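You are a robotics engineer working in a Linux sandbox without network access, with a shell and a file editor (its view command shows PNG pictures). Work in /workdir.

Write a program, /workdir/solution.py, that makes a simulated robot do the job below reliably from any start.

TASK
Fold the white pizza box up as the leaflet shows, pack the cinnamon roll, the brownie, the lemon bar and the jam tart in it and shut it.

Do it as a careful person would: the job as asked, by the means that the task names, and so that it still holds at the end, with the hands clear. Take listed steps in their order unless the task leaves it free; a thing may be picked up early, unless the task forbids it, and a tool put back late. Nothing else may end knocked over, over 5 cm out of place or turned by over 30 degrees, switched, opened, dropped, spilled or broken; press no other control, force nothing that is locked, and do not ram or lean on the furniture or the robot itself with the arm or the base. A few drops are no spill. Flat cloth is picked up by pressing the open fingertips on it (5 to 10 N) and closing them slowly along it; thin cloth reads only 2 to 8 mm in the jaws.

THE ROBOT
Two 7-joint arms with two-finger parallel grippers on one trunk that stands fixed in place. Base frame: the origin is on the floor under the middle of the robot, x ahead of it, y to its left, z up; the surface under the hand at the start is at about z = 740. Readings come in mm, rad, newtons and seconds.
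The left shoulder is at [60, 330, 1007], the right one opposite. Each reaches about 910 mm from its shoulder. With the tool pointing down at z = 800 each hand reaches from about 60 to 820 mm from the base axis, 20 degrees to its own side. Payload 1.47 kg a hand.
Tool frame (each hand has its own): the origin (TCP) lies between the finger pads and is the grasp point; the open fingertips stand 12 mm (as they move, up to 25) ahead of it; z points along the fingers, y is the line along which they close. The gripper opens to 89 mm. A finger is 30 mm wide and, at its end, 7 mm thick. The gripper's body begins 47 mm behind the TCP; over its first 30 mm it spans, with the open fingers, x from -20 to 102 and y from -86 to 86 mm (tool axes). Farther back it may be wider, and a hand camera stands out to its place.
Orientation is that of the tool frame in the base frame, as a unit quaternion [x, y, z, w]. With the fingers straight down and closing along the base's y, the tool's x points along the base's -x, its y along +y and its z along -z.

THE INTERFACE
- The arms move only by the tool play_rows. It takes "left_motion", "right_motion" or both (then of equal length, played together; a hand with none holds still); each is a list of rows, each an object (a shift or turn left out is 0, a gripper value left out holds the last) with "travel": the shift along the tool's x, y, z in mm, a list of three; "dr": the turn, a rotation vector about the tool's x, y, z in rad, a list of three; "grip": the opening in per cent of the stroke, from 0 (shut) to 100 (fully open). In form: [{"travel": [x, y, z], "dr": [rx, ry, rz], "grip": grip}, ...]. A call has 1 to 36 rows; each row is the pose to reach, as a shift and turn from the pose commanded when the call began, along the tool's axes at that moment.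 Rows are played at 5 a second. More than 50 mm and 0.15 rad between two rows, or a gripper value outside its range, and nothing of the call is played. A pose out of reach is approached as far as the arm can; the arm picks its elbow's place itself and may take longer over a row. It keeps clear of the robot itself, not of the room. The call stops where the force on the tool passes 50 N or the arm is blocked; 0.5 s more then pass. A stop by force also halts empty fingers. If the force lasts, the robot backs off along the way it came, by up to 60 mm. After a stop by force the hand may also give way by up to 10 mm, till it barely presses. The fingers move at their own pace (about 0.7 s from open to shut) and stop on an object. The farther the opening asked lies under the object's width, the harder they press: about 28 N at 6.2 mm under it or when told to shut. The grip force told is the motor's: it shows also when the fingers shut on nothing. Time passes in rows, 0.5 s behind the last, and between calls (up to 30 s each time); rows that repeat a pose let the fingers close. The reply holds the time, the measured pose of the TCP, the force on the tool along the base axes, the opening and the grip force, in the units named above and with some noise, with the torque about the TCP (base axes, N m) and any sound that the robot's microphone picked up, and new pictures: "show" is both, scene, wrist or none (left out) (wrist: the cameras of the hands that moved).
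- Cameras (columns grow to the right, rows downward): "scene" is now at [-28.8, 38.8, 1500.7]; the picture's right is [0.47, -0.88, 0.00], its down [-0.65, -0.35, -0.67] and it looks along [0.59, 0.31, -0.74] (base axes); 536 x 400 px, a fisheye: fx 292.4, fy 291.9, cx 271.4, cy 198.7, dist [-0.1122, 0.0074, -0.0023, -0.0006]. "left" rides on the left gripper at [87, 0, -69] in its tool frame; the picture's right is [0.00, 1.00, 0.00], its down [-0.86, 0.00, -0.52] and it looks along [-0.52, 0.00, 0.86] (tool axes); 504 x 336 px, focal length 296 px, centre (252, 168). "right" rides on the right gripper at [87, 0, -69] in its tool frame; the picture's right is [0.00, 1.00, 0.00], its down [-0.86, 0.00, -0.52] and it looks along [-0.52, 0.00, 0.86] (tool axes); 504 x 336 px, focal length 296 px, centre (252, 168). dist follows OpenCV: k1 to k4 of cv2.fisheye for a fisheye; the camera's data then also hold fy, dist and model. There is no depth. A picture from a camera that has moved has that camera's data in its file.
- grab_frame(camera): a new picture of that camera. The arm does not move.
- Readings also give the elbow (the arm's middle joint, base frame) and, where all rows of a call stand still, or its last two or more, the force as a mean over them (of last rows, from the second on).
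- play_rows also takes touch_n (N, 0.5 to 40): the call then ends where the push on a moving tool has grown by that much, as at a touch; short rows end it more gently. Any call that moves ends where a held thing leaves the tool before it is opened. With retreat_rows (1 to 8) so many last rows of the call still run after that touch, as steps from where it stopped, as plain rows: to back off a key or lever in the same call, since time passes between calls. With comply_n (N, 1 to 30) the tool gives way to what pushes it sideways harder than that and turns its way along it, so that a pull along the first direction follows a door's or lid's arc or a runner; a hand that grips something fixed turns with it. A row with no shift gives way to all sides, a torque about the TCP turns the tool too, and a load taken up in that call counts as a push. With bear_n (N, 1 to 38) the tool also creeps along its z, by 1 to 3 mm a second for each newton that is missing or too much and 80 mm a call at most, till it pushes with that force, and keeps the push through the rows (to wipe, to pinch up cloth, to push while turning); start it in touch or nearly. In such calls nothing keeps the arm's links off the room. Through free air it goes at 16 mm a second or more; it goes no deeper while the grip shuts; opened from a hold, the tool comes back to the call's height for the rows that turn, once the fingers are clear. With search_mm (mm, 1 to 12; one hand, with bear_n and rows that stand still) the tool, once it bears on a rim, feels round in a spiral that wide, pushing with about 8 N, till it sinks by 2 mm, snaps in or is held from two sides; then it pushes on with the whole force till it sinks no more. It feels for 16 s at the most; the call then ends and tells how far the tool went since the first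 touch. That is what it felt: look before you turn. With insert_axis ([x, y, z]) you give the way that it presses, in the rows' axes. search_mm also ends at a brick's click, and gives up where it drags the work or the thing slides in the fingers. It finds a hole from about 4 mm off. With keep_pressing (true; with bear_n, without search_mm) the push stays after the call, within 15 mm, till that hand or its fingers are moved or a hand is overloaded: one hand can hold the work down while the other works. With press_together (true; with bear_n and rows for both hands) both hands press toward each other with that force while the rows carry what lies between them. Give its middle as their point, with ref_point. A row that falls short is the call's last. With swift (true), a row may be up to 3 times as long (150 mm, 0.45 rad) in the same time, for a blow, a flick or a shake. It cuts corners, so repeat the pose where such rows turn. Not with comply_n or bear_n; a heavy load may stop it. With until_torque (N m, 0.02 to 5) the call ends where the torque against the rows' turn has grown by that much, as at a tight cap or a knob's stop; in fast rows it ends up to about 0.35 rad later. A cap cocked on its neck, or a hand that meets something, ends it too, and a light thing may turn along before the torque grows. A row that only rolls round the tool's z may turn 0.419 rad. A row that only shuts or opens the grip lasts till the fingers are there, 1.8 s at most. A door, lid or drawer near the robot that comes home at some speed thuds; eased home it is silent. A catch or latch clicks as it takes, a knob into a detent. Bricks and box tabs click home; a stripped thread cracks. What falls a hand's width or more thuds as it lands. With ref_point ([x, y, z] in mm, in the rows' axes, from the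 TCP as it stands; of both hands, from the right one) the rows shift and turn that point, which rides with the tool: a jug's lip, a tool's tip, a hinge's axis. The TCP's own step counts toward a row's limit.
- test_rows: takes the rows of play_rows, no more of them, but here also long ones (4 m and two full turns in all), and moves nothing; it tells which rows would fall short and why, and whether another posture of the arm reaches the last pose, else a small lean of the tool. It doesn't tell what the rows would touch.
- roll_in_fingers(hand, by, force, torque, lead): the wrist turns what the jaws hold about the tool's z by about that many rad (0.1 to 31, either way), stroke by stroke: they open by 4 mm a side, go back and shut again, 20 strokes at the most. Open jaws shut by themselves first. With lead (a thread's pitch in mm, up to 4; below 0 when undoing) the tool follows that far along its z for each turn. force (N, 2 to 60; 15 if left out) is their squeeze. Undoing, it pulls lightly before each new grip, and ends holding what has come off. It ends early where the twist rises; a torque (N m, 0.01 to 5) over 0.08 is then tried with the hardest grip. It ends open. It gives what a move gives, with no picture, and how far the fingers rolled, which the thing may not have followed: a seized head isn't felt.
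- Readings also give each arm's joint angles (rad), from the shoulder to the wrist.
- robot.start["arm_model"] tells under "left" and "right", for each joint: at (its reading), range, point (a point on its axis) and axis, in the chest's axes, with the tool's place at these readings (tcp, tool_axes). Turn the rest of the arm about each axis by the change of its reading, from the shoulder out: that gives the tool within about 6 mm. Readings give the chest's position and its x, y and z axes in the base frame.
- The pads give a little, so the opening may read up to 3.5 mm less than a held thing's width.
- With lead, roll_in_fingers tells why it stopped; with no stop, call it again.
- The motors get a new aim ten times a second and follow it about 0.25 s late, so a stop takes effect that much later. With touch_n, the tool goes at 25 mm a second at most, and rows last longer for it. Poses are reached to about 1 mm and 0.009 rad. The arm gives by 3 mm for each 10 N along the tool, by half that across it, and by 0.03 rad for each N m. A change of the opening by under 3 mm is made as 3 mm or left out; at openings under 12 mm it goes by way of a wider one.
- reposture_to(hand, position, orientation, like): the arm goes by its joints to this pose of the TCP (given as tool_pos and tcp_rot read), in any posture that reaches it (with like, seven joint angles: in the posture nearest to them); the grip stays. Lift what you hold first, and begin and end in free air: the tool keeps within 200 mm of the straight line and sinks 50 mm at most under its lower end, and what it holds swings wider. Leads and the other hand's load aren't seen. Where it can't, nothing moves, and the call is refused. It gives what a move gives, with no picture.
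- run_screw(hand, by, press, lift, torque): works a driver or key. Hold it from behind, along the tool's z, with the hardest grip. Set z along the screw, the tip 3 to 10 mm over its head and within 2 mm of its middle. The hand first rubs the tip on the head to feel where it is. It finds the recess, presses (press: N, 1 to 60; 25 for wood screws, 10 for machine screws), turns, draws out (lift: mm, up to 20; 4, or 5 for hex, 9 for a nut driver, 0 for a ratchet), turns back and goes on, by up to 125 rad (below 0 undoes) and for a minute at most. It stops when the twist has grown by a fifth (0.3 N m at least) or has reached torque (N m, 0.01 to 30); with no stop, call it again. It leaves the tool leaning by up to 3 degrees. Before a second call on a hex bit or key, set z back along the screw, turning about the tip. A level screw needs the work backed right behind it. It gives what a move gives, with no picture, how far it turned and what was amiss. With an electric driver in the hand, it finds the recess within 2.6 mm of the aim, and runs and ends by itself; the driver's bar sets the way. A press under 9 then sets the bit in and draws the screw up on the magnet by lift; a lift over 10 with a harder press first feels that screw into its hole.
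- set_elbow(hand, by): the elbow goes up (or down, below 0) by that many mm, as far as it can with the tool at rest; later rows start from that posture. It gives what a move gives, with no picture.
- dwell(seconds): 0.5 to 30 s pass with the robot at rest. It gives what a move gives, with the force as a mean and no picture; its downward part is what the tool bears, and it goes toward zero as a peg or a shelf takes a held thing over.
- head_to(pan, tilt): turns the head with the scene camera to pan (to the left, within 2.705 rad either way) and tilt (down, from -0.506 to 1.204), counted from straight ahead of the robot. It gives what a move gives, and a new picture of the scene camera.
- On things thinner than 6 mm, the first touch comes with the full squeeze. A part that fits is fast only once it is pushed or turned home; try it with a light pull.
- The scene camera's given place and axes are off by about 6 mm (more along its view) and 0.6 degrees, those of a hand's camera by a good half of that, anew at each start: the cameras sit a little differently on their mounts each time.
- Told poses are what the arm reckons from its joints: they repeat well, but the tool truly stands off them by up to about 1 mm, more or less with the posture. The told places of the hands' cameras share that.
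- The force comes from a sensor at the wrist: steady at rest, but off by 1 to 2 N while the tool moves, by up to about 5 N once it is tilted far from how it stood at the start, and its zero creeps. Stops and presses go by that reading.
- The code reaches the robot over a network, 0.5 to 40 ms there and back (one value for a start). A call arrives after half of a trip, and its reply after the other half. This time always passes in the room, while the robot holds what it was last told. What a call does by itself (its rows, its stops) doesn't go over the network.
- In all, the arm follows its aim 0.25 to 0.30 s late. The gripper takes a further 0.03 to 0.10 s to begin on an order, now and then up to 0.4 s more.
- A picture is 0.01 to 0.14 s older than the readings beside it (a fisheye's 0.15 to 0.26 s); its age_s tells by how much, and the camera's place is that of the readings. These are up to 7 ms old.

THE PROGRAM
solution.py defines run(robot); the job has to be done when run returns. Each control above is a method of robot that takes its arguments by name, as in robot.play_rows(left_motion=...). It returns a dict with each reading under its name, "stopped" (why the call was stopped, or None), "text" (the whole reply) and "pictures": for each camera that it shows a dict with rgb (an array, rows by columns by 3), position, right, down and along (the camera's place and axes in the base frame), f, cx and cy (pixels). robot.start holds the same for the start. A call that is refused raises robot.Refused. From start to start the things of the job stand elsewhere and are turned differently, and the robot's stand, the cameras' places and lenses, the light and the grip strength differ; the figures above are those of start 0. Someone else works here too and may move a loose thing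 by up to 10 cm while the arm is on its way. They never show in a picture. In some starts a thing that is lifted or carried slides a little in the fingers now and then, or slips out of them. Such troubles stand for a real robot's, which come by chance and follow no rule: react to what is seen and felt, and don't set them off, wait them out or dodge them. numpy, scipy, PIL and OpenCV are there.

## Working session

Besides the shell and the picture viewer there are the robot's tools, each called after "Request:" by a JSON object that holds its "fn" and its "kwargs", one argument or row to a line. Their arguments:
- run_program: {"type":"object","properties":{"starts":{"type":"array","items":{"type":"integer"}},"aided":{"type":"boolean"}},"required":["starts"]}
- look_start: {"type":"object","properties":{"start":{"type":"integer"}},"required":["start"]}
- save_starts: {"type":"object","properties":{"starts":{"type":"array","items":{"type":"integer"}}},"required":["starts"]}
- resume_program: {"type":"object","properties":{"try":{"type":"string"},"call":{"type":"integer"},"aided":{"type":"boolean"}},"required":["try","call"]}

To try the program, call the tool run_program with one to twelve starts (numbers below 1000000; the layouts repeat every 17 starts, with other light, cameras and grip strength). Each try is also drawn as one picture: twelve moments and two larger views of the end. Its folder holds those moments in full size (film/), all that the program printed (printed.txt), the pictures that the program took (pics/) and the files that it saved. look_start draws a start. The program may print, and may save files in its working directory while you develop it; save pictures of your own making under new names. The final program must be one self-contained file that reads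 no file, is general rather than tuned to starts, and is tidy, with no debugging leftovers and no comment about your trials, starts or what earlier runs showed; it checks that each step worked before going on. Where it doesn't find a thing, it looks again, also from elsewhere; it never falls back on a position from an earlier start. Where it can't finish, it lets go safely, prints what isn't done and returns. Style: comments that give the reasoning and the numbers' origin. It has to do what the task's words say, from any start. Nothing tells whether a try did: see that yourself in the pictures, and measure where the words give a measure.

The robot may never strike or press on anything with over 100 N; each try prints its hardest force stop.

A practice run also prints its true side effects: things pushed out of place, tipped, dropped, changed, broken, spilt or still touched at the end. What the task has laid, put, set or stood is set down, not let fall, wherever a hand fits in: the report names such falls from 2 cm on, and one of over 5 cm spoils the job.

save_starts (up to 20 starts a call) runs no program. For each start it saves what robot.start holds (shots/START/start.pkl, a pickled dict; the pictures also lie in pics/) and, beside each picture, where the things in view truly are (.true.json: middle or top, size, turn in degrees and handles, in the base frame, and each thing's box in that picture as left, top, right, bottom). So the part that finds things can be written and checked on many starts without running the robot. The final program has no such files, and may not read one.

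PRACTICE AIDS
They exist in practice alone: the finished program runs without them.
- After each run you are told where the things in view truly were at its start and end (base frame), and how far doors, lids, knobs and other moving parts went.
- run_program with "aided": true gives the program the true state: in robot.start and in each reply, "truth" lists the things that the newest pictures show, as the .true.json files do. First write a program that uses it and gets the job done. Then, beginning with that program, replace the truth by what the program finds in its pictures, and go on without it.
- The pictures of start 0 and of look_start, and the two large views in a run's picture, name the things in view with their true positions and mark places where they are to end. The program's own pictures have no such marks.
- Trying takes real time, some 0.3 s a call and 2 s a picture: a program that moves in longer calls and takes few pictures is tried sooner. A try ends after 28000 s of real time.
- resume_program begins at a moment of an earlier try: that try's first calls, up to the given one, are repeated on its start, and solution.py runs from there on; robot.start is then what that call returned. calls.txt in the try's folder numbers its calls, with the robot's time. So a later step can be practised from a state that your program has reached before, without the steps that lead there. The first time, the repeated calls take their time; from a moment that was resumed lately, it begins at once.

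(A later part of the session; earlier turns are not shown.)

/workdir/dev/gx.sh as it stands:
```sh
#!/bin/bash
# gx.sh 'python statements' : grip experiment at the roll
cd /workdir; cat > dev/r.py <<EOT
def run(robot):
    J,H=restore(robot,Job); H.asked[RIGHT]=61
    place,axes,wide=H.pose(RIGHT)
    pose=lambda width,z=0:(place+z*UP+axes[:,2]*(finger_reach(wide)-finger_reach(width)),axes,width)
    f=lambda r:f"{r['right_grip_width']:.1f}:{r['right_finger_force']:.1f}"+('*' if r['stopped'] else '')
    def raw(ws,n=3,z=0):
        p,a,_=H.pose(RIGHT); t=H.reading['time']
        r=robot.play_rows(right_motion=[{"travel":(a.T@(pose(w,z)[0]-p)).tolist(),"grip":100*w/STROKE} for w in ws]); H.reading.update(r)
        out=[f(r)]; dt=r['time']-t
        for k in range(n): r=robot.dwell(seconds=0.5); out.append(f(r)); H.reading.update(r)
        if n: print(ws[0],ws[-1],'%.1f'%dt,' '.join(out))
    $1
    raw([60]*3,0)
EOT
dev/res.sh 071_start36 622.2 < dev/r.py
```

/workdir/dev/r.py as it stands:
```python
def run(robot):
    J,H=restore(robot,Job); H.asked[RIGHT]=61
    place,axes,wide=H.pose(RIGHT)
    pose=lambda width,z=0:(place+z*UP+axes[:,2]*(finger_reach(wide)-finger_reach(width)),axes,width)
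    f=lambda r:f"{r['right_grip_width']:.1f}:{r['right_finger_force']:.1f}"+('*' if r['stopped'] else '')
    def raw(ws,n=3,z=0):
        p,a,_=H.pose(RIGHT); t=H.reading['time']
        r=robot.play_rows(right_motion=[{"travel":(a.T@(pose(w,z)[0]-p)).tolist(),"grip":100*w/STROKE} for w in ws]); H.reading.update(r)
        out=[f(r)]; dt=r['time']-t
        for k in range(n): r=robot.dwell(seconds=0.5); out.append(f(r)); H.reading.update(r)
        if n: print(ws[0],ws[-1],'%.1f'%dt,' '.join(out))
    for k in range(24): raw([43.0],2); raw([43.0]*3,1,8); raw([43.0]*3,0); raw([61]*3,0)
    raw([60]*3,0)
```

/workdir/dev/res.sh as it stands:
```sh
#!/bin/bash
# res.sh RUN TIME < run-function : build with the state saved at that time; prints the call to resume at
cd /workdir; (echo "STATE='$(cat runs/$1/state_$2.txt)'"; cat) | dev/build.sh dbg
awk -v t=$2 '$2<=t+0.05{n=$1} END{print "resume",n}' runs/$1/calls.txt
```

```bash
cd /workdir; cat dev/dbg.py dev/r_full.py; cat parts/50_fold.py parts/70_shut.py
```

```text
# ======== development only ========
import builtins as _b, time as _t
np.set_printoptions(precision=1, suppress=True, linewidth=170)
def print(*a,**k):
    with open('log.txt','a') as f: _b.print(*a,file=f,**k)
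TRUTH={}; FRESH=[]; NCALL=[0]; MINGAP=[999]
def balls(arm,q,w=0):
    p,R,P,A=arm.forward(np.array(q)); out=[]
    def cap(a,b,r):
        n=int(np.linalg.norm(b-a)/20)+2
        for t in np.linspace(0,1,n): out.append(np.r_[a+(b-a)*t,r])
    A=A/np.linalg.norm(A,axis=1)[:,None]
    f=P[4]+A[4]*((P[3]-P[4])@A[4]); d=(P[4]-f)/np.linalg.norm(P[4]-f)
    cap(P[1],P[2],65); cap(P[3]-A[3]*55,P[3]+A[3]*55,60); cap(P[3],f+d*80,60); cap(f+d*80,P[4],50)
    cap(P[5]-A[5]*35,P[5]+A[5]*35,48); z=R[:,2]
    cap(P[6]-z*105,P[6],45)
    T=lambda *a:p+R@np.array(a,float)
    for y in (-22,0,22): cap(T(0,y,-135),T(0,y,-75),35)
    cap(T(-40,0,-110),T(-40,0,-90),22); cap(T(35,0,-120),T(87,0,-82),10); cap(T(87,0,-82),T(87,0,-82),22)
    tl=finger_reach(w)
    for sy in (-1,1):
        cap(T(0,sy*(w/2+4),tl-12),T(0,sy*(w/2+8),tl-45),15); cap(T(0,sy*(w/2+8),tl-45),T(0,sy*(w*.4+40),tl-70),14)
    return np.array(out)
def gap(a,b):
    d=np.linalg.norm(a[:,None,:3]-b[None,:,:3],axis=2)-a[:,None,3]-b[None,:,3]
    i,j=np.unravel_index(d.argmin(),d.shape); return d[i,j],a[i,:3],b[j,:3]
def take(r):
    t=r.get('truth')
    if t:
        t=t['things'] if isinstance(t,dict) else t
        FRESH[:]=t
        for x in t: TRUTH[x['name'].replace('white pizza box ','')]=x
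_call=Hands.call
CALLER=[None]; GAP=[0]; VERB=[False]; BOX=[None]; HH=[None]
def _dbgcall(self,name,**args):
    import sys
    try: r=_call(self,name,**args)
    except Trouble as e:
        print('   !! refused',name,args.get('hand'),str(e)[:200]); raise
    take(r); HH[0]=self
    if name not in ('grab_frame','test_rows'): NCALL[0]+=1
    f=CALLER[0]
    tag=f'{NCALL[0]} {f.f_code.co_name}:{f.f_lineno}'
    for l in r.get('text','').split('\n'):
        if any(x in l for x in ('short','sound','heard','click','thud','clear of','slid','left the')): print('   !!',tag,l[:130])
    if name!='grab_frame':
        rd=self.reading
        g=gap(*[balls(self.arm[h],rd[h+'_joint angles'],rd[h+'_grip_width']) for h in (LEFT,RIGHT)])
        s=''; GAP[0]=g[0]
        for h in (LEFT,RIGHT):
            if h+'_motion' in args or args.get('hand')==h or np.linalg.norm(self.force(h))>2:
                B=BOX[0] or Frame(0,0,0,0)
                s+=f" {h[0]} tip {B.local(self.tip(h))} F {B.axes.T@self.force(h)} w {self.opening(h)} g {rd[h+'_finger_force']:.0f}"+(f" q {np.array(rd[h+'_joint angles'])}" if name=='reposture_to' else '')
        line=f"{tag} t={rd['time']:.0f} gap {g[0]:.0f}{s} {'STOP '+r['stopped'][:60] if r.get('stopped') else ''}"
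        with open('calls.log','a') as fh: fh.write(line+'\n')
        if VERB[0] or g[0]<5 or (r.get('stopped') and 'as was asked' not in r['stopped']): print('    ',line)
    return r
Hands.call=_dbgcall
def angles(H,tag='',cam='scene'):
    if cam: H.call('grab_frame',camera=cam)
    ab=lambda n:''.join(w[0] for w in n.replace('white pizza box ','').split())
    bx=[(x['centre'],x['yaw'],x['tilt']) for x in FRESH if x['name']=='white pizza box']
    print(f"[{NCALL[0]} t={H.reading['time']:.0f}]",tag,' '.join(f"{ab(x['name'])}={x['now']:.0f}" for x in sorted(FRESH,key=lambda x:x['name']) if 'now' in x),*bx)
PIV={'front wall':(0,-86.6),'back wall':(0,86.6),'left side':(-81.4,0),'right side':(81.4,0)}
def true_frame():
    T={x['name'].replace('white pizza box ',''):x for x in FRESH}
    P=[(PIV[n],T[n]['pivot'][:2]) for n in PIV if n in T]
    if 'white pizza box' in T: P.append(((0,0),T['white pizza box']['centre'][:2]))
    if len(P)<2: return None
    a=np.array([complex(*p[0]) for p in P]); b=np.array([complex(*p[1]) for p in P])
    th=np.angle(((b-b.mean())*np.conj(a-a.mean())).sum()); c=b.mean()-a.mean()*np.exp(1j*th)
    return Frame(c.real,c.imag,740,np.degrees(th))

_fit=Box.fit
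def _dbgfit(self,views,*a,**k):
    import sys
    q=_fit(self,views,*a,**k); BOX[0]=self.frame; who=sys._getframe(1).f_code.co_name
    T=true_frame(); e='' if T is None else f" err {self.frame.origin[:2]-T.origin[:2]} {wrap(self.frame.yaw-T.yaw):.1f}"
    tn={x['name'].replace('white pizza box ','').replace('left','near').replace('right','far').replace('lid wing','wing').replace('lid flap','flap'):x['now'] for x in FRESH if 'now' in x}
    ab=lambda n:''.join(w[0] for w in n.split())
    an=' '.join(f"{ab(n)}={a:.0f}"+(f"/{tn[n]:.0f}" if n in tn else '') for n,a in self.angle.items() if a)
    line=f"[{NCALL[0]} t={HH[0].reading['time']:.0f}] {who} q={q:.2f} {self.frame.origin[:2]} {self.frame.yaw:.1f}{e} {an}"
    with open('calls.log','a') as fh: fh.write(line+'\n')
    LASTFIT[0]=line
    if who in('calibrate',) or VERB[0] or who=='hold' and q<0.65: print(line)
    return q
Box.fit=_dbgfit; LASTFIT=['']
def _after(cls,name):
    f=getattr(cls,name)
    def g(self,*a,**k):
        try: return f(self,*a,**k)
        finally: print(LASTFIT[0])
    setattr(cls,name,g)
_after(Bench,'locate'); _after(Bench,'survey')

import pickle, zlib, base64
def snap(J,what):
    T=J.table; H=J.hands
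    d=dict(frame=(*J.box.frame.origin,J.box.frame.yaw),angle=J.box.angle,locked=J.box.locked,mount=J.mount,past={p.name:p.frame and (*p.frame.origin,p.frame.yaw) for p in getattr(J,'pastries',[])},asked=H.asked,clicks=H.clicks,
           place=J.place and (*J.place.origin,J.place.yaw),edge=T.edge,free=np.minimum(T.free,255).astype(np.uint8),head=np.minimum(T.headroom,255).astype(np.uint8))
    t=H.reading['time']
    open(f"state_{t:.1f}.txt",'w').write(base64.b64encode(zlib.compress(pickle.dumps(d))).decode())
    print(f'--- {what} t={t:.1f}')
def restore(robot,cls):
    take(robot.start); J=cls(robot); d=pickle.loads(zlib.decompress(base64.b64decode(STATE)))
    J.box.frame=BOX[0]=Frame(*d['frame']); J.box.angle=d['angle']; J.box.locked=d.get('locked',set()); J.mount=d['mount']; J.hands.asked=d['asked']; J.hands.clicks=d['clicks']
    J.place=d['place'] and Frame(*d['place']); T=J.table=Table.__new__(Table); T.plane=grid(0,1000,-700,1000,TABLE,5.); T.edge=d['edge']; T.free=d['free'].astype(float); T.headroom=d['head'].astype(float)
    return J,J.hands
_insist=Bench.insist
def _dbginsist(self,what,*a,**k):
    snap(self,what); return _insist(self,what,*a,**k)
Bench.insist=_dbginsist
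WATCH=['front wall','wall top','inner wall']; WATCHED=set(); WCAM=['scene']
_call2=Hands.call
def _watchcall(self,name,**a):
    import sys
    f=sys._getframe(1)
    while f.f_code.co_name in ('move_both','move','bear','wait','swing','grip','view'): f=f.f_back
    CALLER[0]=f
    r=_call2(self,name,**a)
    if name!='grab_frame' and f.f_code.co_name in WATCHED:
        take(self.robot.grab_frame(camera=WCAM[0])); T={x['name'].replace('white pizza box ',''):x for x in FRESH}
        ab=lambda n:''.join(w[0] for w in n.split()); B=BOX[0]; rd=self.reading
        hs=[h for h in (LEFT,RIGHT) if h+'_motion' in a]
        i=lambda v:' '.join(f'{x:.0f}' for x in v)
        print(f"  {f.f_code.co_name}:{f.f_lineno} t={rd['time']:.0f} gap {GAP[0]:.0f}",*[f"{h[0]} [{i(B.local(self.tip(h)))}] F[{i(B.axes.T@self.force(h))}] w{self.opening(h):.0f}" for h in hs],'|',' '.join(f"{ab(n)}={T[n]['now']:.0f}" for n in WATCH if n in T),'yaw %.1f'%true_frame().yaw if true_frame() else '',f"g{rd['left_finger_force']:.0f}")
    return r
Hands.call=_watchcall

_run=run
def tp(p):
    t=TRUTH[p.name]; return np.array(t['centre'])
_carry=Packing.carry
def _dbgcarry(self,p):
    snap(self,'carry '+p.name); return _carry(self,p)
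Packing.carry=_dbgcarry
_gs=Packing.grip_softly
def _dbggs(self,p):
    w=_gs(self,p); H=self.hands; print(f"  grip {p.name} ask {w:.1f} is {H.opening(RIGHT)} F {H.squeeze(RIGHT)} score {p.score:.2f} off",H.tip(RIGHT)[:2]-tp(p)[:2]); return w
Packing.grip_softly=_dbggs
_it=Packing.in_tray
def _dbgit(self):
    r=_it(self); print('  tray',[(p.name[:3],round(float(p.score),2),*self.box.frame.local(tp(p))[:2].round().tolist()) for p in r]); return r
Packing.in_tray=_dbgit
_init=Bench.__init__; JOB=[None]
def _dbginit(self,r): _init(self,r); JOB[0]=self
Bench.__init__=_dbginit
def run(robot):
    take(robot.start); _run(robot); angles(JOB[0].hands,'end')


# ---------------------------------------------------------------- folding

def lid_point(wall, lid, s, n):
    """(v, z) of the point s mm along the lid and n mm off its inner side, with back wall and lid at these angles."""
    return (86.6 + 46.7 * cosd(wall) + s * cosd(wall + lid) - n * sind(wall + lid),
            1.3 + 46.7 * sind(wall) + s * sind(wall + lid) + n * cosd(wall + lid))


class Folding(Bench):
    """The leaflet's folds. A crease that is held for 7 s keeps about 0.6 of its angle, so each is folded too far."""

    # crease (u, v, way out); folding hand with its spin; the holder's spot, lean and brace
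    SIDES = {"near side": ((-81.4, -10, 180), RIGHT, -90, (40, 15), (20, 20), (-1.25, 0)),
             "far side": ((81.4, 10, 0), LEFT, 270, (-25, -15), (-8, -28), (1, 0))}

    @staticmethod
    def pad(crease, spin):
        """Poses of the outer finger's pad, x mm out from a crease and z mm up, with the fingers apart."""
        side = -0.5 * np.sign(sind(spin))
        return lambda x, z, lean, y=0, roll=0, width=36: crease.pose((x, y, z), spin, width, (lean, roll), side * width)

    def lift_edge(self, hand, crease, spin, length):
        """No finger gets under flat card. So a pad presses against the panel's edge and takes it up by friction.
        The crease gives at about 15 degrees; from 35 the edge sinks back to a height that lets the finger under.
        Gives the crease where it was felt to lie."""
        H, out, pad = self.hands, crease.axes[:, 0], self.pad(crease, spin)
        for _ in range(3):
            H.move(hand, [pad(length + 9, 25, 6), pad(length + 7, 2, 6)], 150)
            H.move(hand, [pad(length + 7, 1, 6)] * 4 + [pad(length + 2, 1, 6)], 15, push=(4, -UP))
            reach = (H.tip(hand) - H.arm[hand].points[0]) * (1, 1, 0)
            H.bear(hand, 12, -out - UP * (0.1 + 0.2 * out @ reach / np.linalg.norm(reach)), 1.2)
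            x, y, z = crease.local(H.tip(hand, -18 * np.sign(sind(spin))))
            if abs(x - length) > 8:
                raise Trouble("the finger misses the card's edge")
            # A pull along the edge uses up friction, so it is eased off; and the pad loses the edge in a brisk start.
            y += 0.35 * H.force(hand) @ crease.axes[:, 1]
            angles = [*np.arange(1.5, 21, 1.5), *np.linspace(21, 36, 8), 36, 36, 36, 36]
            H.move(hand, [pad(x + length * (cosd(a) - 1), z + length * sind(a), 6, y) for a in angles], push=(12, -out - 0.3 * UP))
            held = H.force(hand) @ out > 2
            H.move(hand, [H.pose(hand, out * 25)], 80)
            if held:
                return crease.sub(x - length + 1.3, 0, 0)  # pad and arm give by 1.3 mm under this push
        raise Trouble("the card's edge slips off the finger")

    def fold_side(self, name):
        """One finger gets under the side, and takes it up and far over the floor."""
        H, box = self.hands, self.box
        where, hand, spin, *holding = self.SIDES[name]
        length, r, wanted = 47.5, 36, 92.5  # the panel's length, where on it the finger bears, and its angle at rest
        over = wanted / 0.6

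        def act():
            nonlocal over
            if box.angle[name] > 45:
                over = min(over + (wanted - box.angle[name]) / 0.6, 165)
            self.hold(RIGHT if hand == LEFT else LEFT, *holding,
                      box.frame.sub(*where).pose((length + 10, 60, 120), spin, 36, (6, 0)), 190 if hand == RIGHT else 180)
            crease = box.frame.sub(*where)
            if box.angle[name] < 20:
                crease = self.lift_edge(hand, crease, spin, length)
            pad = self.pad(crease, spin)
            at = lambda a, r, lean=20, roll=0, width=36: pad(r * cosd(a) + 1.3 * sind(a), 1.3 + r * sind(a) - 1.3 * cosd(a),
                                                             lean, 0, roll, width)
            H.move(hand, [pad(length + 7, 22, 8), pad(length + 5, 3.5, 14)], 80)
            H.move(hand, [pad(length - 3, 3.5, 17), at(15, length - 6)], 25)
            # toward the end the hand leans away from the holder, and the inner finger draws in
            H.move(hand, [at(30, length - 8), at(45, r + 2), at(65, r)]
                   + [at(85 + (over - 85) * k / 4, r, 19 - k, 2.8 * (k + 1), 33.6 - 2.4 * k) for k in range(5)], 50)
            H.wait(7)
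            box.angle[name] = wanted
            # its ears have pressed on the flat walls and stay bent outward
            box.angle.update({name.replace("side", ear): -9.0 for ear in ("front ear", "back ear")})
            H.move(hand, [at(125, r, 20, 10, 24), at(90, r, 20, 10, 30), pad(15, length + 12, 15, 0, 10),
                          pad(30, length + 50, 6, 20, 5)], 100)

        def done():
            self.locate(30, [name])
            return box.angle[name] >= 80

        self.insist("Folding the " + name, act, done)

    def fold_ears(self, end):
        """Shut fingers sweep each ear of the front or back end round its upright crease, into the tray."""
        H, box = self.hands, self.box
        sv, hand, holder = (1, LEFT, RIGHT) if end == "back" else (-1, RIGHT, LEFT)
        ears = {"%s %s ear" % (side, end): su for side, su in (("far", 1), ("near", -1))[::sv]}
        at = lambda su, inward, past, z=20: box.frame.pose((su * (87 - inward), sv * (83.3 + past), z), 180, 0, (0, sv * 12))
        # the back ears are to spring against their wall; the front ones have to stay square, or the rising wall lifts them
        sweep = [(-12, 50), (9, 42), (22, 26), (34, 10), (39, -8), (36, -20)] + [(32, -26)] * (end == "front")

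        def act():
            self.hold(holder, (0, -52 * sv), (0, -15 * sv), (0, min(sv, 0)), at(sv, -32, 52, 110))
            for name, su in ears.items():
                if box.angle[name] < 50:
                    H.move(hand, [at(su, -55, 52, 80), at(su, -55, 52)])
                    H.move(hand, [at(su, *p) for p in sweep], 70)
                    H.wait(2.5)
                    box.angle[name] = 80
                    H.move(hand, [at(su, 45, -5), at(su, 45, 5, 85)], 150)

        def done():
            self.locate(60 * sv, ears)
            return all(box.angle[name] >= 50 for name in ears)

        self.insist("Folding the %s ears" % end, act, done)

    def pinch_card(self, hand, above, pose):
        """Come down astride a standing panel and take it between the fingers."""
        H = self.hands
        H.move(hand, [above])
        if H.move(hand, [pose], touch_n=5):
            raise Trouble("the %s hand comes down on the card" % hand)
        H.grip(hand, 0, 5)
        if not 1.5 < H.opening(hand) < 6:
            raise Trouble("the %s hand has no card between its fingers" % hand)

    def on_far_side(self, end, v, lean):
        """Poses of a hand that has the far side at v, n mm up, with the tray tipped
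< truncated lines 271-293 >
...IGHT)
            H.move(RIGHT, [H.pose(RIGHT, back + 8 * UP), H.pose(RIGHT, box.frame.axes @ (0, -85, 70))], 150)
            H.move(LEFT, [side(a, 0) for a in (20, 13, 6, 1)], 80)
            H.grip(LEFT, 30, 3)
            H.move(LEFT, [side(0, 30, 80)])

        def done():
            self.locate(0, ["front wall"])
            return box.angle["front wall"] > 9

        self.insist("Creasing the front wall", act, done)

    def lock_front(self):
        """Raise the front wall, roll its upper half over the ears, and press its tabs into the floor's slots."""
        H, box = self.hands, self.box
        panels = ("front wall", "wall top", "inner wall")

        def act():
            self.hold(LEFT, (0, 55), (0, 15), (0, -1), box.frame.pose((0, -190, 120), 180, 0, (0, -6)))
            self.square_sides()
            crease = box.frame.sub(0, -86.6, -90)
            self.roll_over(crease)
            box.angle.update(dict.fromkeys(panels, 90.0))
            self.lock_tabs(crease)

        def done():
            self.locate(0, panels[:1])
            return H.clicks >= clicks + 2 and box.angle["front wall"] > 83

        clicks = H.clicks
        self.insist("Locking the front wall", act, done)
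        box.locked = {*panels, "near side", "far side", "near front ear", "far front ear"}
        box.angle.update(dict.fromkeys(box.locked, 89.5))

    def square_sides(self):
        """Sides that lean out hold their ears too high for the wall to go over. Pushed upright, they stay so."""
        H, box = self.hands, self.box
        for su, name in ((1, "far side"), (-1, "near side")):
            # the finger's edge, 15 mm from its middle, comes against the card
            at = lambda out, z: box.frame.pose((su * (81.4 + CARD / 2 + 15 + out), -50, z), 180, 0, (0, -12))
            H.move(RIGHT, [at(25, 100), at(25, 36)])
            H.move(RIGHT, [at(8, 36), at(-2, 36), at(-2, 36)], 50)
            H.move(RIGHT, [at(20, 36), at(20, 100)])
            box.angle[name] = 87.0

    def roll_over(self, crease):
        H = self.hands
        # the pad of the finger inside the tray, s mm in from the crease
        inner = lambda s, z, width=0, lean=0: crease.pose((-s, 0, z), -90, width, (lean, 0), -width / 2)
        H.move(RIGHT, [inner(-120, 100, 0, 10), inner(-120, 60, 0, 14), inner(-118, 8, 0, 20)])
        # shut fingers push the wall upright against the ears, then bend its upper half over them
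        H.move(RIGHT, [inner(-r * cosd(a), r * sind(a), 0, lean) for a, r, lean in
                       ((5, 100, 20), (15, 88, 20), (30, 80, 20), (48, 76, 16), (65, 76, 12), (81, 80, 8), (96, 86, 8))], 70)
        H.move(RIGHT, [inner(24, 83, 0, 8), inner(34, 74, 0, 8), inner(31, 66, 0, 5), inner(33, 55)], 40)
        # the outer finger goes back over the wall and keeps it upright while the inner one takes the card down
        H.move(RIGHT, [inner(32, 54, 4), inner(32, 53, 40)], 15)
        H.move(RIGHT, [inner(36, 42, 42), inner(38, 28, 44), inner(36, 18, 41), inner(30, 9, 35, -3), inner(24, 6, 29, -5)], 30)
        self.pinch(crease, 18, ((-5, 8, 7), (0, 7, 8), (5, 5, 9), (10, 4, 10), (5, 3, 10), (0, 3, 10)))
        H.move(RIGHT, [inner(16, 10, 26)])

    def pinch(self, crease, width, rocking):
        """Squeeze the double wall at its foot and rock it, so that the tabs scrape along to their slots."""
        poses = [(*crease.pose((-s, 0, z), -90, width, (lean, 0))[:2], 0) for lean, s, z in rocking]
        self.hands.move(RIGHT, poses[:1] * 5 + [pose for pose in poses[1:] for _ in range(2)], 30)

    def lock_tabs(self, crease):
        H = self.hands
        at = lambda s, z, width: crease.pose((-s, 0, z), -90, width)
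        clicks = H.clicks
        for _ in range(3):
            H.move(RIGHT, [at(3, 7, 26)], 80)
            self.pinch(crease, 12, ((0, 3, 7), (0, 0, 7), (-4, 1, 7), (-8, 2, 6), (0, 3, 7)))
            H.move(RIGHT, [at(3, 7, 26)] * 2 + [at(3, 75, 26), at(4, 75, 0), at(4, 75, 0), at(4, 55, 0)])
            for newtons in (8, 20):
                H.bear(RIGHT, newtons, -UP, 1.4)
            H.move(RIGHT, [at(4, 75, 0), at(3, 75, 26), at(3, 75, 26)])
            if H.clicks >= clicks + 2:
                return

    def raise_lid(self):
        """The tray is stood on end while the lid stays on the table. Set down again, it holds the lid half way up."""
        H, box = self.hands, self.box
        side = self.on_far_side(1, 0, -35)

        def act():
            H.swing(LEFT, side(0, 30, 130))
            H.grip(LEFT, 30, 1)
            self.pinch_card(LEFT, side(0, 30, 70), side(0, 30))
            H.move(LEFT, [side(a, 0) for a in range(8, 89, 8)], 80)
            H.wait(7)
            box.angle.update({"back wall": 37.0, "lid": 1.0})
            H.move(LEFT, [side(a, 0) for a in range(81, 0, -8)], 80)
            H.grip(LEFT, 30, 3)
            H.move(LEFT, [side(0, 30, 90)])

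        def done():
            self.locate(100, ["back wall"])
            return box.angle["back wall"] > 25

        self.insist("Raising the lid", act, done)

    def astride(self, su, lift=0):
        """Poses of the left hand as it reaches down along the lid, round the near (`su` -1) or far (+1) wing or the flap (0).
        It is rolled by an angle about that crease, with its fingertips x mm out from it, and may be drawn back and up."""
        box = self.box
        wall, lid = box.angle["back wall"] + lift, box.angle["lid"]
        across, along, normal = (box.frame.axes @ turn((1, 0, 0), wall + lid)).T
        out = su * across if su else along
        origin = box.frame.world((76.5 * su, *lid_point(wall, lid, 124 if su else 163.7, 0)))
        # at a wing the hand slants outward to clear the flap: on the far side no more than the arm reaches
        level = turn(normal, {-1: 23, 0: 0, 1: -17}[su]) @ np.array([across, normal, -along]).T

        def pose(angle, x, width, back=0, up=0):
            roll = turn(np.cross(out, normal), angle)
            tip = origin + x * roll @ out + back * roll @ along + up * UP
            return tip - (roll @ level)[:, 2] * finger_reach(width), roll @ level, width
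        return pose

    def hold_tray(self):
        self.hold(RIGHT, (-10, 20), (-10, -24), (0, 0), self.box.frame.pose((0, 230, 270), 270, STROKE))

    def roll_up(self, at, x, start, angle, seconds):
        """Pinch a panel of the lid x mm from its crease, roll it up to this angle, and let it go where it wants to rest."""
        H = self.hands
        H.swing(LEFT, at(start, x, 40, 60, 100))
        H.grip(LEFT, 40, 1)
        self.pinch_card(LEFT, at(start, x, 40, 50), at(start, x, 40))
        H.move(LEFT, [at(a, x, 0) for a in np.linspace(start, angle, 9)[1:]], 60)
        H.wait(seconds)
        H.move(LEFT, [at(a * angle, x, 0) for a in (0.85, 0.72, 0.64)], 60)
        H.grip(LEFT, 22, 3)
        H.move(LEFT, [at(0.64 * angle, x, 22, 50)], 100)

    def fold_wing(self, su):
        """A finger between wing and lid lets the wing go over to 112 degrees only. For the rest,
        wing and lid are squeezed together from outside, as a peg is."""
        H, box = self.hands, self.box
        name, wanted, over = ("far wing" if su > 0 else "near wing"), 94.0, 164.0

        def act():
            nonlocal over
            self.hold_tray()
            at = self.astride(su, 2.5)  # lifted a little, the lid rests on the lower finger

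            def jaws(angle, short=0, back=0, up=0):
                # the fingers' edges, 14 mm from their middles, bear on both panels 28 mm from the crease
                half = (180 - angle) / 2
                return at(-half, 14 + short - 28 * cosd(half) + CARD / 2 * sind(half), 56 * sind(half) + CARD * cosd(half), back, up)

            if box.angle[name] < 60:
                self.roll_up(self.astride(su), 28, max(box.angle[name], 0), 112, 3)
                box.angle[name] = 63.0
                H.move(LEFT, [at(30, 45, 36, 55)], 100)
            else:
                if box.angle[name] > 75:
                    over = min(over + (wanted - box.angle[name]) / 0.6, 172)
                H.swing(LEFT, at(-15, 45, 50, 55, 100))
            H.move(LEFT, [at(-15, 45, 50, 55), jaws(70, 22, 55), jaws(70, 22)], 100)
            H.move(LEFT, [jaws(70)], 30)
            H.move(LEFT, [jaws(a) for a in np.linspace(80, over, 9) for _ in range(2)], 20)
            H.wait(7)
            box.angle[name] = wanted
            H.move(LEFT, [jaws(a) for a in (135, 115, 95, 80)] + [jaws(80, 18)], 40)
            H.move(LEFT, [jaws(80, 22, 55), at(-15, 45, 50, 55), at(-15, 45, 50, 55, 100)], 120)

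        def done():
            self.locate(120, [name])
            return box.angle[name] >= 85  # any less, and it lands on the tray's side

        self.insist("Folding the " + name, act, done)

    def fold_flap(self):
        box = self.box

        def act():
            self.hold_tray()
            self.roll_up(self.astride(0), 10, max(box.angle["flap"], 0), 106, 7)
            box.angle["flap"] = 61.0

        def done():
            self.locate(120, ["flap"])
            return box.angle["flap"] >= 50

        self.insist("Folding the flap", act, done)

    def choose_place(self, wish, extra):
        """Room is needed for the card, for a finger at the points `extra`, and higher up for the hand beyond the far side."""
        outline = self.box.footprint()
        high = [(175, v) for v in range(-140, 340, 20)] + [(u, 380) for u in (-60, 0, 60, 120)]
        self.place = self.table.best_place(wish, np.vstack([outline, extra]), np.array(high))

    def fold(self):
        self.survey()
        # there the tray lies midway in the reach of both hands
        self.choose_place((430, 180), [(-20, -210), (20, -210)])
        self.bring()
        self.calibrate()
        self.fold_side("near side")
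        self.fold_side("far side")
        self.fold_ears("back")
        self.fold_ears("front")
        self.crease_front()
        self.lock_front()
        # the right hand has to reach the tray's far corner with its fingers straight down
        if np.linalg.norm((self.place.world((35, 40, 0)) - self.hands.arm[RIGHT].points[0])[:2]) > 690:
            self.choose_place((430, 135), [(-90, -105), (0, -105), (90, -105)])
        self.bring()
        self.place = None  # from here on no panel lies flat to slide it by
        self.raise_lid()
        self.fold_wing(-1)
        self.fold_wing(1)
        self.fold_flap()


# ---------------------------------------------------------------- shutting

class Job(Packing):

    def swing_lid_over(self):
        """The left hand's shut fingers push the lid up from behind and over; the right hand keeps the tray from sliding."""
        H, box = self.hands, self.box
        behind = lambda v, z, lean: box.frame.pose((0, v, z), 180, 0, (0, lean), 6)
        blade = lambda wall, lid, lean, s: behind(*lid_point(wall, lid, s, -CARD / 2), lean)
        stop = lambda v, z, lean: box.frame.pose((0, v, z), 180, 0, (0, lean))
        for hand, pose in ((LEFT, behind(340, 260, 30)), (RIGHT, stop(-130, 130, -25))):
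            H.swing(hand, pose)
            H.grip(hand, 0, 4)
        H.move(RIGHT, [stop(-130, 70, -25), stop(-105, 42, -40), stop(-93, 38, -40)], 120)
        start = min(28, box.angle["back wall"] - 10)
        H.move(LEFT, [behind(335, 200, 35), blade(start, 0, 50, 205), blade(start + 2, 0, 50, 145)])
        H.move(LEFT, [blade(42, 8, 50, 142), blade(52, 14, 50, 130), blade(57, 18, 52, 100)], 80)
        # sliding down toward the lid's crease, the finger stands the back wall up before that crease gives
        H.move(LEFT, [blade(62, 14, 55, 66), blade(75, 14, 50, 58), blade(90, 18, 42, 50), blade(92, 30, 32, 46),
                      blade(92, 42, 25, 44)], 30)
        H.move(LEFT, [blade(90, 55, 22, 52), blade(90, 66, 20, 68)], 20)

    def tuck_flap(self):
        """The left hand spreads over lid and back wall and lowers the lid, while the right one steers the flap in."""
        H, box = self.hands, self.box
        finger_on_lid = lambda v, z, lean, width: box.frame.pose((0, v, z), 180, width, (0, lean), width / 2)

        def span(ajar):
            # one fingertip on the lid, the other behind the back wall at a height of 36 mm
            v, z = lid_point(90, 90 - ajar, 78, -CARD / 2)
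            return finger_on_lid(v, z, np.degrees(np.arctan2(z - 36, 88.2 - v)), np.hypot(z - 36, 88.2 - v))

        def flap(ajar, angle, deeper):
            # the finger's back on the flap, 24 mm from its crease
            v, z = lid_point(90, 90 - ajar, 163.7, 0)
            slope = angle - ajar
            point = (0, v - 24 * cosd(slope) - CARD / 2 * sind(slope) + deeper, z - 24 * sind(slope) + CARD / 2 * cosd(slope))
            return box.frame.pose(point, 180, 0, (0, -25), -6)

        front = lambda v, z, lean=-20: box.frame.pose((0, v, z), 180, 0, (0, lean))
        spot = lid_point(90, 66, 70, -CARD / 2)
        H.move(LEFT, [finger_on_lid(*spot, 19, width) for width in (0, 40, 86)], 40)
        H.move(LEFT, [finger_on_lid(*spot, 32, 86), span(24)], 30)
        H.move(RIGHT, [front(-125, 60, -35), flap(24, 70, -22)], 80)
        H.move(RIGHT, [flap(24, 70, 0), flap(24, 85, 4), flap(24, 100, 5), flap(23, 114, 5)], 20)
        H.move_both({RIGHT: [flap(17, 112, 5)], LEFT: [span(17)]}, 20)
        H.move_both({RIGHT: [flap(11, 108, 5)], LEFT: [span(11)]}, 20)
        H.move_both({RIGHT: [flap(11, 108, -20)], LEFT: [span(9)]}, 20)
        H.move(RIGHT, [front(-95, 100), front(-62, 100)], 60)
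        H.move_both({RIGHT: [front(-62, 50)], LEFT: [span(3)]}, 25)
        H.wait(8)
        H.move(RIGHT, [H.pose(RIGHT, box.frame.axes @ (0, -20, 80))], 40)
        H.move(LEFT, [H.pose(LEFT, box.frame.axes @ shift) for shift in ((0, 8, 6), (0, 30, 100))], 40)

    def shut(self):
        box = self.box

        def act():
            self.swing_lid_over()
            self.tuck_flap()

        def white(view, points):
            return sample(view.white, view.project(box.frame.world(points))).mean() > 0

        def done():
            above = self.look(LEFT, box.frame.world((30, 30, 0)), 390)
            if not all(white(above, grid(u - 14, u + 15, v - 14, v + 15, 24, 2)) for u, v, _ in self.SLOTS.values()):
                # a pastry shows: a lid whose flap is not in springs half way back
                box.angle.update({"back wall": 48.0, "lid": 33.0, "flap": 60.0})
                self.locate(30, ["back wall", "lid"])
                return False
            box.angle.update({"back wall": 88.0, "lid": 92.0, "flap": 88.0})
            box.fit([above], rigid=True)
            # seen from the side, a lid that is 3 degrees ajar shows white over the far side's 50 mm
            aslant = self.look(LEFT, box.frame.world((-150, 0, 0)), 240, 0, (-12,))
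            return white(aslant, grid(78, 79, -70, -40, 42, 4)) and not white(aslant, grid(78, 79, -70, -40, 57, 4))

        self.insist("Shutting the lid", act, done)
```

```bash
cd /workdir; for d in runs/071_start*; do echo == $d; grep "  grip \|Packing\|slip" $d/log.txt | cut -c1-150; done | head -120
```

```text
== runs/071_start34
  grip cinnamon roll ask 44.5 is 45.7 F 2.5 score 0.72 off [ 0.6 -0.2]
  grip brownie ask 41.0 is 42.5 F 3.3 score 0.84 off [ 0.6 -0.8]
  grip lemon bar ask 40.2 is 41.0 F 3.4 score 0.88 off [0.8 0.8]
  grip jam tart ask 44.0 is 46.1 F 3.2 score 0.95 off [ 1.2 -1.6]
== runs/071_start35
  grip cinnamon roll ask 42.3 is 43.5 F 2.9 score 0.78 off [-0.3  0.4]
  grip brownie ask 41.0 is 42.2 F 3.4 score 0.86 off [-0.3 -0.4]
  grip lemon bar ask 40.2 is 41.1 F 4.0 score 0.84 off [ 0.  -0.2]
  grip jam tart ask 46.0 is 47.3 F 2.4 score 0.95 off [ 0.1 -0.3]
== runs/071_start36
  grip cinnamon roll ask 40.2 is 40.7 F 2.6 score 0.75 off [-0.2 -1.1]
  grip brownie ask 41.0 is 42.0 F 3.2 score 0.87 off [0.9 0.3]
  grip lemon bar ask 40.2 is 41.1 F 4.1 score 0.89 off [ 0.4 -0.3]
  grip jam tart ask 46.0 is 47.3 F 2.4 score 0.94 off [-0.1 -0.3]
== runs/071_start37
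Packing the cinnamon roll: it is no longer where it was
  grip cinnamon roll ask 42.3 is 43.7 F 3.6 score 0.70 off [0.8 1.2]
  grip brownie ask 41.0 is 42.2 F 2.7 score 0.86 off [1.  0.3]
  grip lemon bar ask 40.2 is 41.0 F 3.7 score 0.88 off [-0.1 -1.1]
  grip jam tart ask 46.0 is 47.5 F 3.0 score 0.95 off [ 1.5 -1.5]
== runs/071_start38
  grip cinnamon roll ask 44.5 is 42.8 F 3.6 score 0.78 off [-0.6 -0.9]
  grip brownie ask 41.0 is 42.1 F 2.3 score 0.86 off [0.7 0.1]
  grip lemon bar ask 40.2 is 41.0 F 3.9 score 0.87 off [ 0.6 -0.1]
  grip jam tart ask 46.0 is 47.2 F 2.1 score 0.95 off [-0.3  0.8]
== runs/071_start39
  grip cinnamon roll ask 44.5 is 44.9 F 2.2 score 0.73 off [0.5 0.1]
  grip brownie ask 41.0 is 42.1 F 2.5 score 0.88 off [ 0.3 -0. ]
  grip lemon bar ask 40.2 is 41.3 F 3.5 score 0.81 off [ 1.  -0.5]
  grip jam tart ask 44.0 is 45.6 F 3.2 score 0.94 off [-0.4  0.5]
== runs/071_start40
  grip cinnamon roll ask 42.3 is 43.5 F 3.2 score 0.76 off [0.  0.2]
  grip brownie ask 41.0 is 42.0 F 2.8 score 0.88 off [-1.  -0.1]
  grip lemon bar ask 40.2 is 41.1 F 3.7 score 0.87 off [-1.2 -0. ]
  grip jam tart ask 46.0 is 46.8 F 2.2 score 0.95 off [-0.7  0.9]
== runs/071_start41
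  grip cinnamon roll ask 42.3 is 43.6 F 3.0 score 0.70 off [-0.3 -1.1]
  grip brownie ask 41.0 is 42.5 F 3.2 score 0.88 off [-0.7 -0. ]
  grip lemon bar ask 40.2 is 41.1 F 3.4 score 0.89 off [ 0.2 -0.8]
  grip jam tart ask 44.0 is 45.5 F 3.2 score 0.96 off [-0.5 -0.3]
== runs/071_start42
  grip cinnamon roll ask 44.5 is 46.0 F 2.4 score 0.72 off [0.1 0.4]
  grip brownie ask 41.0 is 42.1 F 2.5 score 0.85 off [-0.4  0.5]
  grip lemon bar ask 40.2 is 41.2 F 3.3 score 0.84 off [-0.4 -0.7]
  grip jam tart ask 44.0 is 45.5 F 2.9 score 0.96 off [-0.   0.4]
== runs/071_start45
  grip cinnamon roll ask 42.3 is 42.5 F 2.3 score 0.76 off [2.4 1.6]
  grip brownie ask 41.0 is 42.1 F 2.2 score 0.87 off [ 1.6 -0.7]
  grip lemon bar ask 40.2 is 41.0 F 3.0 score 0.87 off [ 0.1 -0.1]
  grip jam tart ask 44.0 is 45.7 F 3.4 score 0.94 off [ 0.7 -1.1]
== runs/071_start47
  grip cinnamon roll ask 44.5 is 46.8 F 4.8 score 0.72 off [-0.6  0.4]
Packing the cinnamon roll: stopped in row 4 (right hand): the held thing left the tool; the commanded pose is now the measured one
  grip cinnamon roll ask 44.5 is 45.6 F 2.3 score 0.75 off [-0.5  0.2]
Packing the cinnamon roll: stopped in row 4 (right hand): the held thing left the tool; the commanded pose is now the measured one
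  grip cinnamon roll ask 42.3 is 43.7 F 4.4 score 0.72 off [-1.9  0.6]
  grip brownie ask 41.0 is 42.0 F 2.3 score 0.85 off [-1.2  1. ]
  grip lemon bar ask 40.2 is 41.3 F 3.5 score 0.89 off [-1.  -0.6]
Packing the lemon bar: stopped in row 17 (right hand): the held thing left the tool; the commanded pose is now the measured one
Packing the lemon bar: there is no room to grip the lemon bar
Packing the lemon bar: there is no room to grip the lemon bar
Packing the lemon bar: there is no room to grip the lemon bar
Packing the lemon bar: there is no room to grip the lemon bar
  grip jam tart ask 46.0 is 46.8 F 3.1 score 0.95 off [-0.9  1.3]
== runs/071_start49
  grip cinnamon roll ask 44.5 is 45.3 F 2.3 score 0.73 off [0.  0.7]
  grip brownie ask 41.0 is 41.9 F 2.9 score 0.83 off [0.3 0.9]
  grip lemon bar ask 40.2 is 41.2 F 3.6 score 0.82 off [0.7 0.8]
Packing the jam tart: it is no longer where it was
  grip jam tart ask 46.0 is 47.7 F 2.5 score 0.95 off [-1.9  2.8]
```

```bash
cd /workdir; grep -h "Packing the" runs/*/log.txt runs/*/printed.txt 2>/dev/null | cut -c1-110 | sort | uniq -c | sort -rn | head -20; grep -l "Packing the" runs/*/log.txt; dev/gx.sh 'for k in range(14): raw([54]*3,0); raw([43],2)'
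```

```text
      4 Packing the lemon bar: there is no room to grip the lemon bar
      2 Packing the cinnamon roll: stopped in row 4 (right hand): the held thing left the tool; the commanded pose is 
      1 Packing the lemon bar: stopped in row 17 (right hand): the held thing left the tool; the commanded pose is now
      1 Packing the lemon bar: stopped in row 13 (right hand): the held thing left the tool; the commanded pose is now
      1 Packing the lemon bar: a finger comes down on something
      1 Packing the jam tart: it is no longer where it was
      1 Packing the jam tart: a finger comes down on something
      1 Packing the cinnamon roll: it is no longer where it was
runs/060_start11/log.txt
runs/064_start2/log.txt
runs/071_start37/log.txt
runs/071_start47/log.txt
runs/071_start49/log.txt
resume 338
```

Request:
{"fn": "resume_program", "kwargs": {
  "try": "071_start36",
  "call": 347,
  "aided": true
}}

```text
start 36: the program ran to its end; ended at 695 s after 57 calls; force stops 0; side effects: none; picture: runs/077_start36/film.png
truly, at the start (base frame, mm): white pizza box middle [435.0, 121.0, 741.0], turned 8.0 degrees; cinnamon roll middle [687.0, -223.0, 758.0], turned -152.0 degrees; white pizza box inside top [434.0, 122.0, 743.0], turned 8.0 degrees; brownie middle [582.0, -182.0, 755.0], turned -147.0 degrees; lemon bar middle [646.0, -148.0, 755.0], turned -156.0 degrees; jam tart middle [623.0, -257.0, 754.0], turned -152.0 degrees; white pizza box right side middle [539.0, 135.0, 741.0], turned to 0.0 degrees (shut 90.0, open 0.0); white pizza box front wall middle [450.0, 12.0, 741.0], turned to -0.0 degrees (shut 90.0, open 0.0); white pizza box back wall middle [420.0, 230.0, 741.0], turned to -0.0 degrees (shut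 90.0, open 0.0); white pizza box left side middle [330.0, 106.0, 741.0], turned to 0.0 degrees (shut 90.0, open 0.0); white pizza box wall top middle [453.0, -15.0, 741.0], turned to -0.0 degrees (shut 90.0, open 0.0); white pizza box right front ear middle [554.0, 24.0, 741.0], turned to -0.0 degrees (shut 90.0, open 0.0); white pizza box right back ear middle [524.0, 244.0, 741.0], turned to 0.0 degrees (shut 90.0, open 0.0); white pizza box inner wall middle [457.0, -41.0, 741.0], turned to 0.0 degrees (shut 90.0, open 0.0); white pizza box left front ear middle [346.0, -5.0, 741.0], turned to -0.0 degrees (shut 90.0, open 0.0); white pizza box left back ear middle [316.0, 215.0, 741.0], turned to 0.0 degrees (shut 90.0, open 0.0)
truly, at the end (base frame, mm): white pizza box middle [385.0, 185.0, 741.0], turned 0.0 degrees; cinnamon roll middle [685.0, -221.0, 758.0], turned -157.0 degrees; white pizza box inside top [385.0, 187.0, 743.0], turned 0.0 degrees; brownie middle [582.0, -182.0, 755.0], turned -147.0 degrees; lemon bar middle [646.0, -148.0, 755.0], turned -156.0 degrees; jam tart middle [623.0, -257.0, 754.0], turned -152.0 degrees; baking tin middle [634.0, -203.0, 744.0], turned -152.0 degrees; white pizza box lid flap middle [384.0, 435.0, 888.0], turned to 61.5 degrees (shut 90.0, open 0.0); white pizza box left lid wing middle [309.0, 365.0, 836.0], turned to 93.9 degrees (shut 90.0, open 0.0); white pizza box lid middle [384.0, 374.0, 820.0], turned to -0.2 degrees (shut 90.0, open 0.0); white pizza box right lid wing middle [461.0, 365.0, 836.0], turned to 92.9 degrees (shut 90.0, open 0.0); white pizza box back wall middle [385.0, 290.0, 756.0], turned to 37.6 degrees (shut 90.0, open 0.0); white pizza box left back ear middle [329.0, 271.0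, 765.0], turned to 84.6 degrees (shut 90.0, open 0.0); white pizza box right back ear middle [440.0, 271.0, 765.0], turned to 84.9 degrees (shut 90.0, open 0.0); white pizza box front wall middle [385.0, 98.0, 765.0], turned to 89.4 degrees (shut 90.0, open 0.0); white pizza box wall top middle [385.0, 101.0, 789.0], turned to 89.0 degrees (shut 90.0, open 0.0)
truly, parts that move: white pizza box right side turns from 90 (shut) to 0 (open) degrees: 0 at the start, 0 to 0 on the way, 0 at the end; white pizza box front wall turns from 90 (shut) to 0 (open) degrees: -0 at the start, -0 to 89.4 on the way, 89.4 at the end; white pizza box back wall turns from 90 (shut) to 0 (open) degrees: -0 at the start, -0 to 37.6 on the way, 37.6 at the end; white pizza box left side turns from 90 (shut) to 0 (open) degrees: 0 at the start, 0 to 0 on the way, 0 at the end; white pizza box wall top turns from 90 (shut) to 0 (open) degrees: -0 at the start, -0 to 89 on the way, 89 at the end; white pizza box right front ear turns from 90 (shut) to 0 (open) degrees: -0 at the start, -0 to -0 on the way, -0 at the end; white pizza box right back ear turns from 90 (shut) to 0 (open) degrees: 0 at the start, 0 to 84.9 on the way, 84.9 at the end; white pizza box inner wall turns from 90 (shut) to 0 (open) degrees: 0 at the start, 0 to 0 on the way, 0 at the end
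```

```bash
cd /workdir; cat runs/077_start36/printed.txt | head -40; cat runs/077_start36/log.txt 2>/dev/null| head -30; grep -A3 -B3 "Packing the" runs/060_start11/log.txt runs/064_start2/log.txt | cut -c1-200
```

```text
43 43 0.9 44.4:3.8 44.0:2.9 44.0:2.9
43 43 1.3 44.0:2.9 44.0:2.4 44.0:2.8
43 43 0.7 44.4:3.8 44.0:2.5 44.0:2.4
43 43 1.2 44.0:2.4 44.0:2.6 44.0:2.7
43 43 1.3 43.6:3.1 44.0:2.5 44.0:3.0
43 43 1.2 43.6:3.2 43.6:2.3 43.6:2.9
43 43 0.7 44.0:4.6 43.6:2.4 43.6:2.7
43 43 1.2 39.2:16.4 43.6:2.0 43.6:1.6
43 43 1.2 43.1:1.5 43.1:2.4 43.1:2.0
43 43 0.7 44.4:3.0 42.9:2.4 42.9:2.3
43 43 1.2 43.1:1.8 43.1:1.5 43.1:1.8
43 43 1.2 40.0:0.1 43.6:2.5 43.6:1.9
43 43 0.7 44.0:5.2 42.9:2.1 42.9:1.4
43 43 1.2 43.6:1.4 43.6:2.0 43.6:1.7
runs/060_start11/log.txt-  grip lemon bar ask 40.2 is 41.3 F 3.5 score 0.86 off [-1.8 -3.2]
runs/060_start11/log.txt-   !! 364 carry:1150 stopped in row 13 (right hand): the held thing left the tool; the commanded pose is now the measured one
runs/060_start11/log.txt-     364 carry:1150 t=723 gap 312 r tip [  18.5 -115.1   69.9] F [-0.1 -0.1  1.7] w 39.9 g 0 STOP stopped in row 13 (right hand): the held thing left the tool
runs/060_start11/log.txt:Packing the lemon bar: stopped in row 13 (right hand): the held thing left the tool; the commanded pose is now the measured one
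runs/060_start11/log.txt-  tray [('cin', 0.9, 31.0, -33.0), ('bro', 0.9, 33.0, 37.0)]
runs/060_start11/log.txt---- carry lemon bar t=727.8
runs/060_start11/log.txt:Packing the lemon bar: a finger comes down on something
runs/060_start11/log.txt-  tray [('cin', 0.92, 31.0, -33.0), ('bro', 0.9, 33.0, 37.0)]
runs/060_start11/log.txt---- carry lemon bar t=748.7
runs/060_start11/log.txt-  grip lemon bar ask 39.6 is 40.2 F 2.3 score 0.89 off [-2.3 -1.3]
--
runs/064_start2/log.txt-  grip lemon bar ask 40.2 is 41.2 F 2.7 score 0.89 off [1.  1.4]
runs/064_start2/log.txt-  tray [('cin', 0.93, 32.0, -36.0), ('bro', 0.88, 33.0, 35.0), ('lem', 0.87, -33.0, 35.0)]
runs/064_start2/log.txt---- carry jam tart t=709.8
runs/064_start2/log.txt:Packing the jam tart: a finger comes down on something
runs/064_start2/log.txt-  tray [('cin', 0.93, 32.0, -36.0), ('bro', 0.89, 33.0, 35.0), ('lem', 0.87, -33.0, 35.0)]
runs/064_start2/log.txt---- carry jam tart t=728.9
runs/064_start2/log.txt-  grip jam tart ask 46.0 is 47.2 F 2.9 score 0.95 off [1.6 0.4]
```

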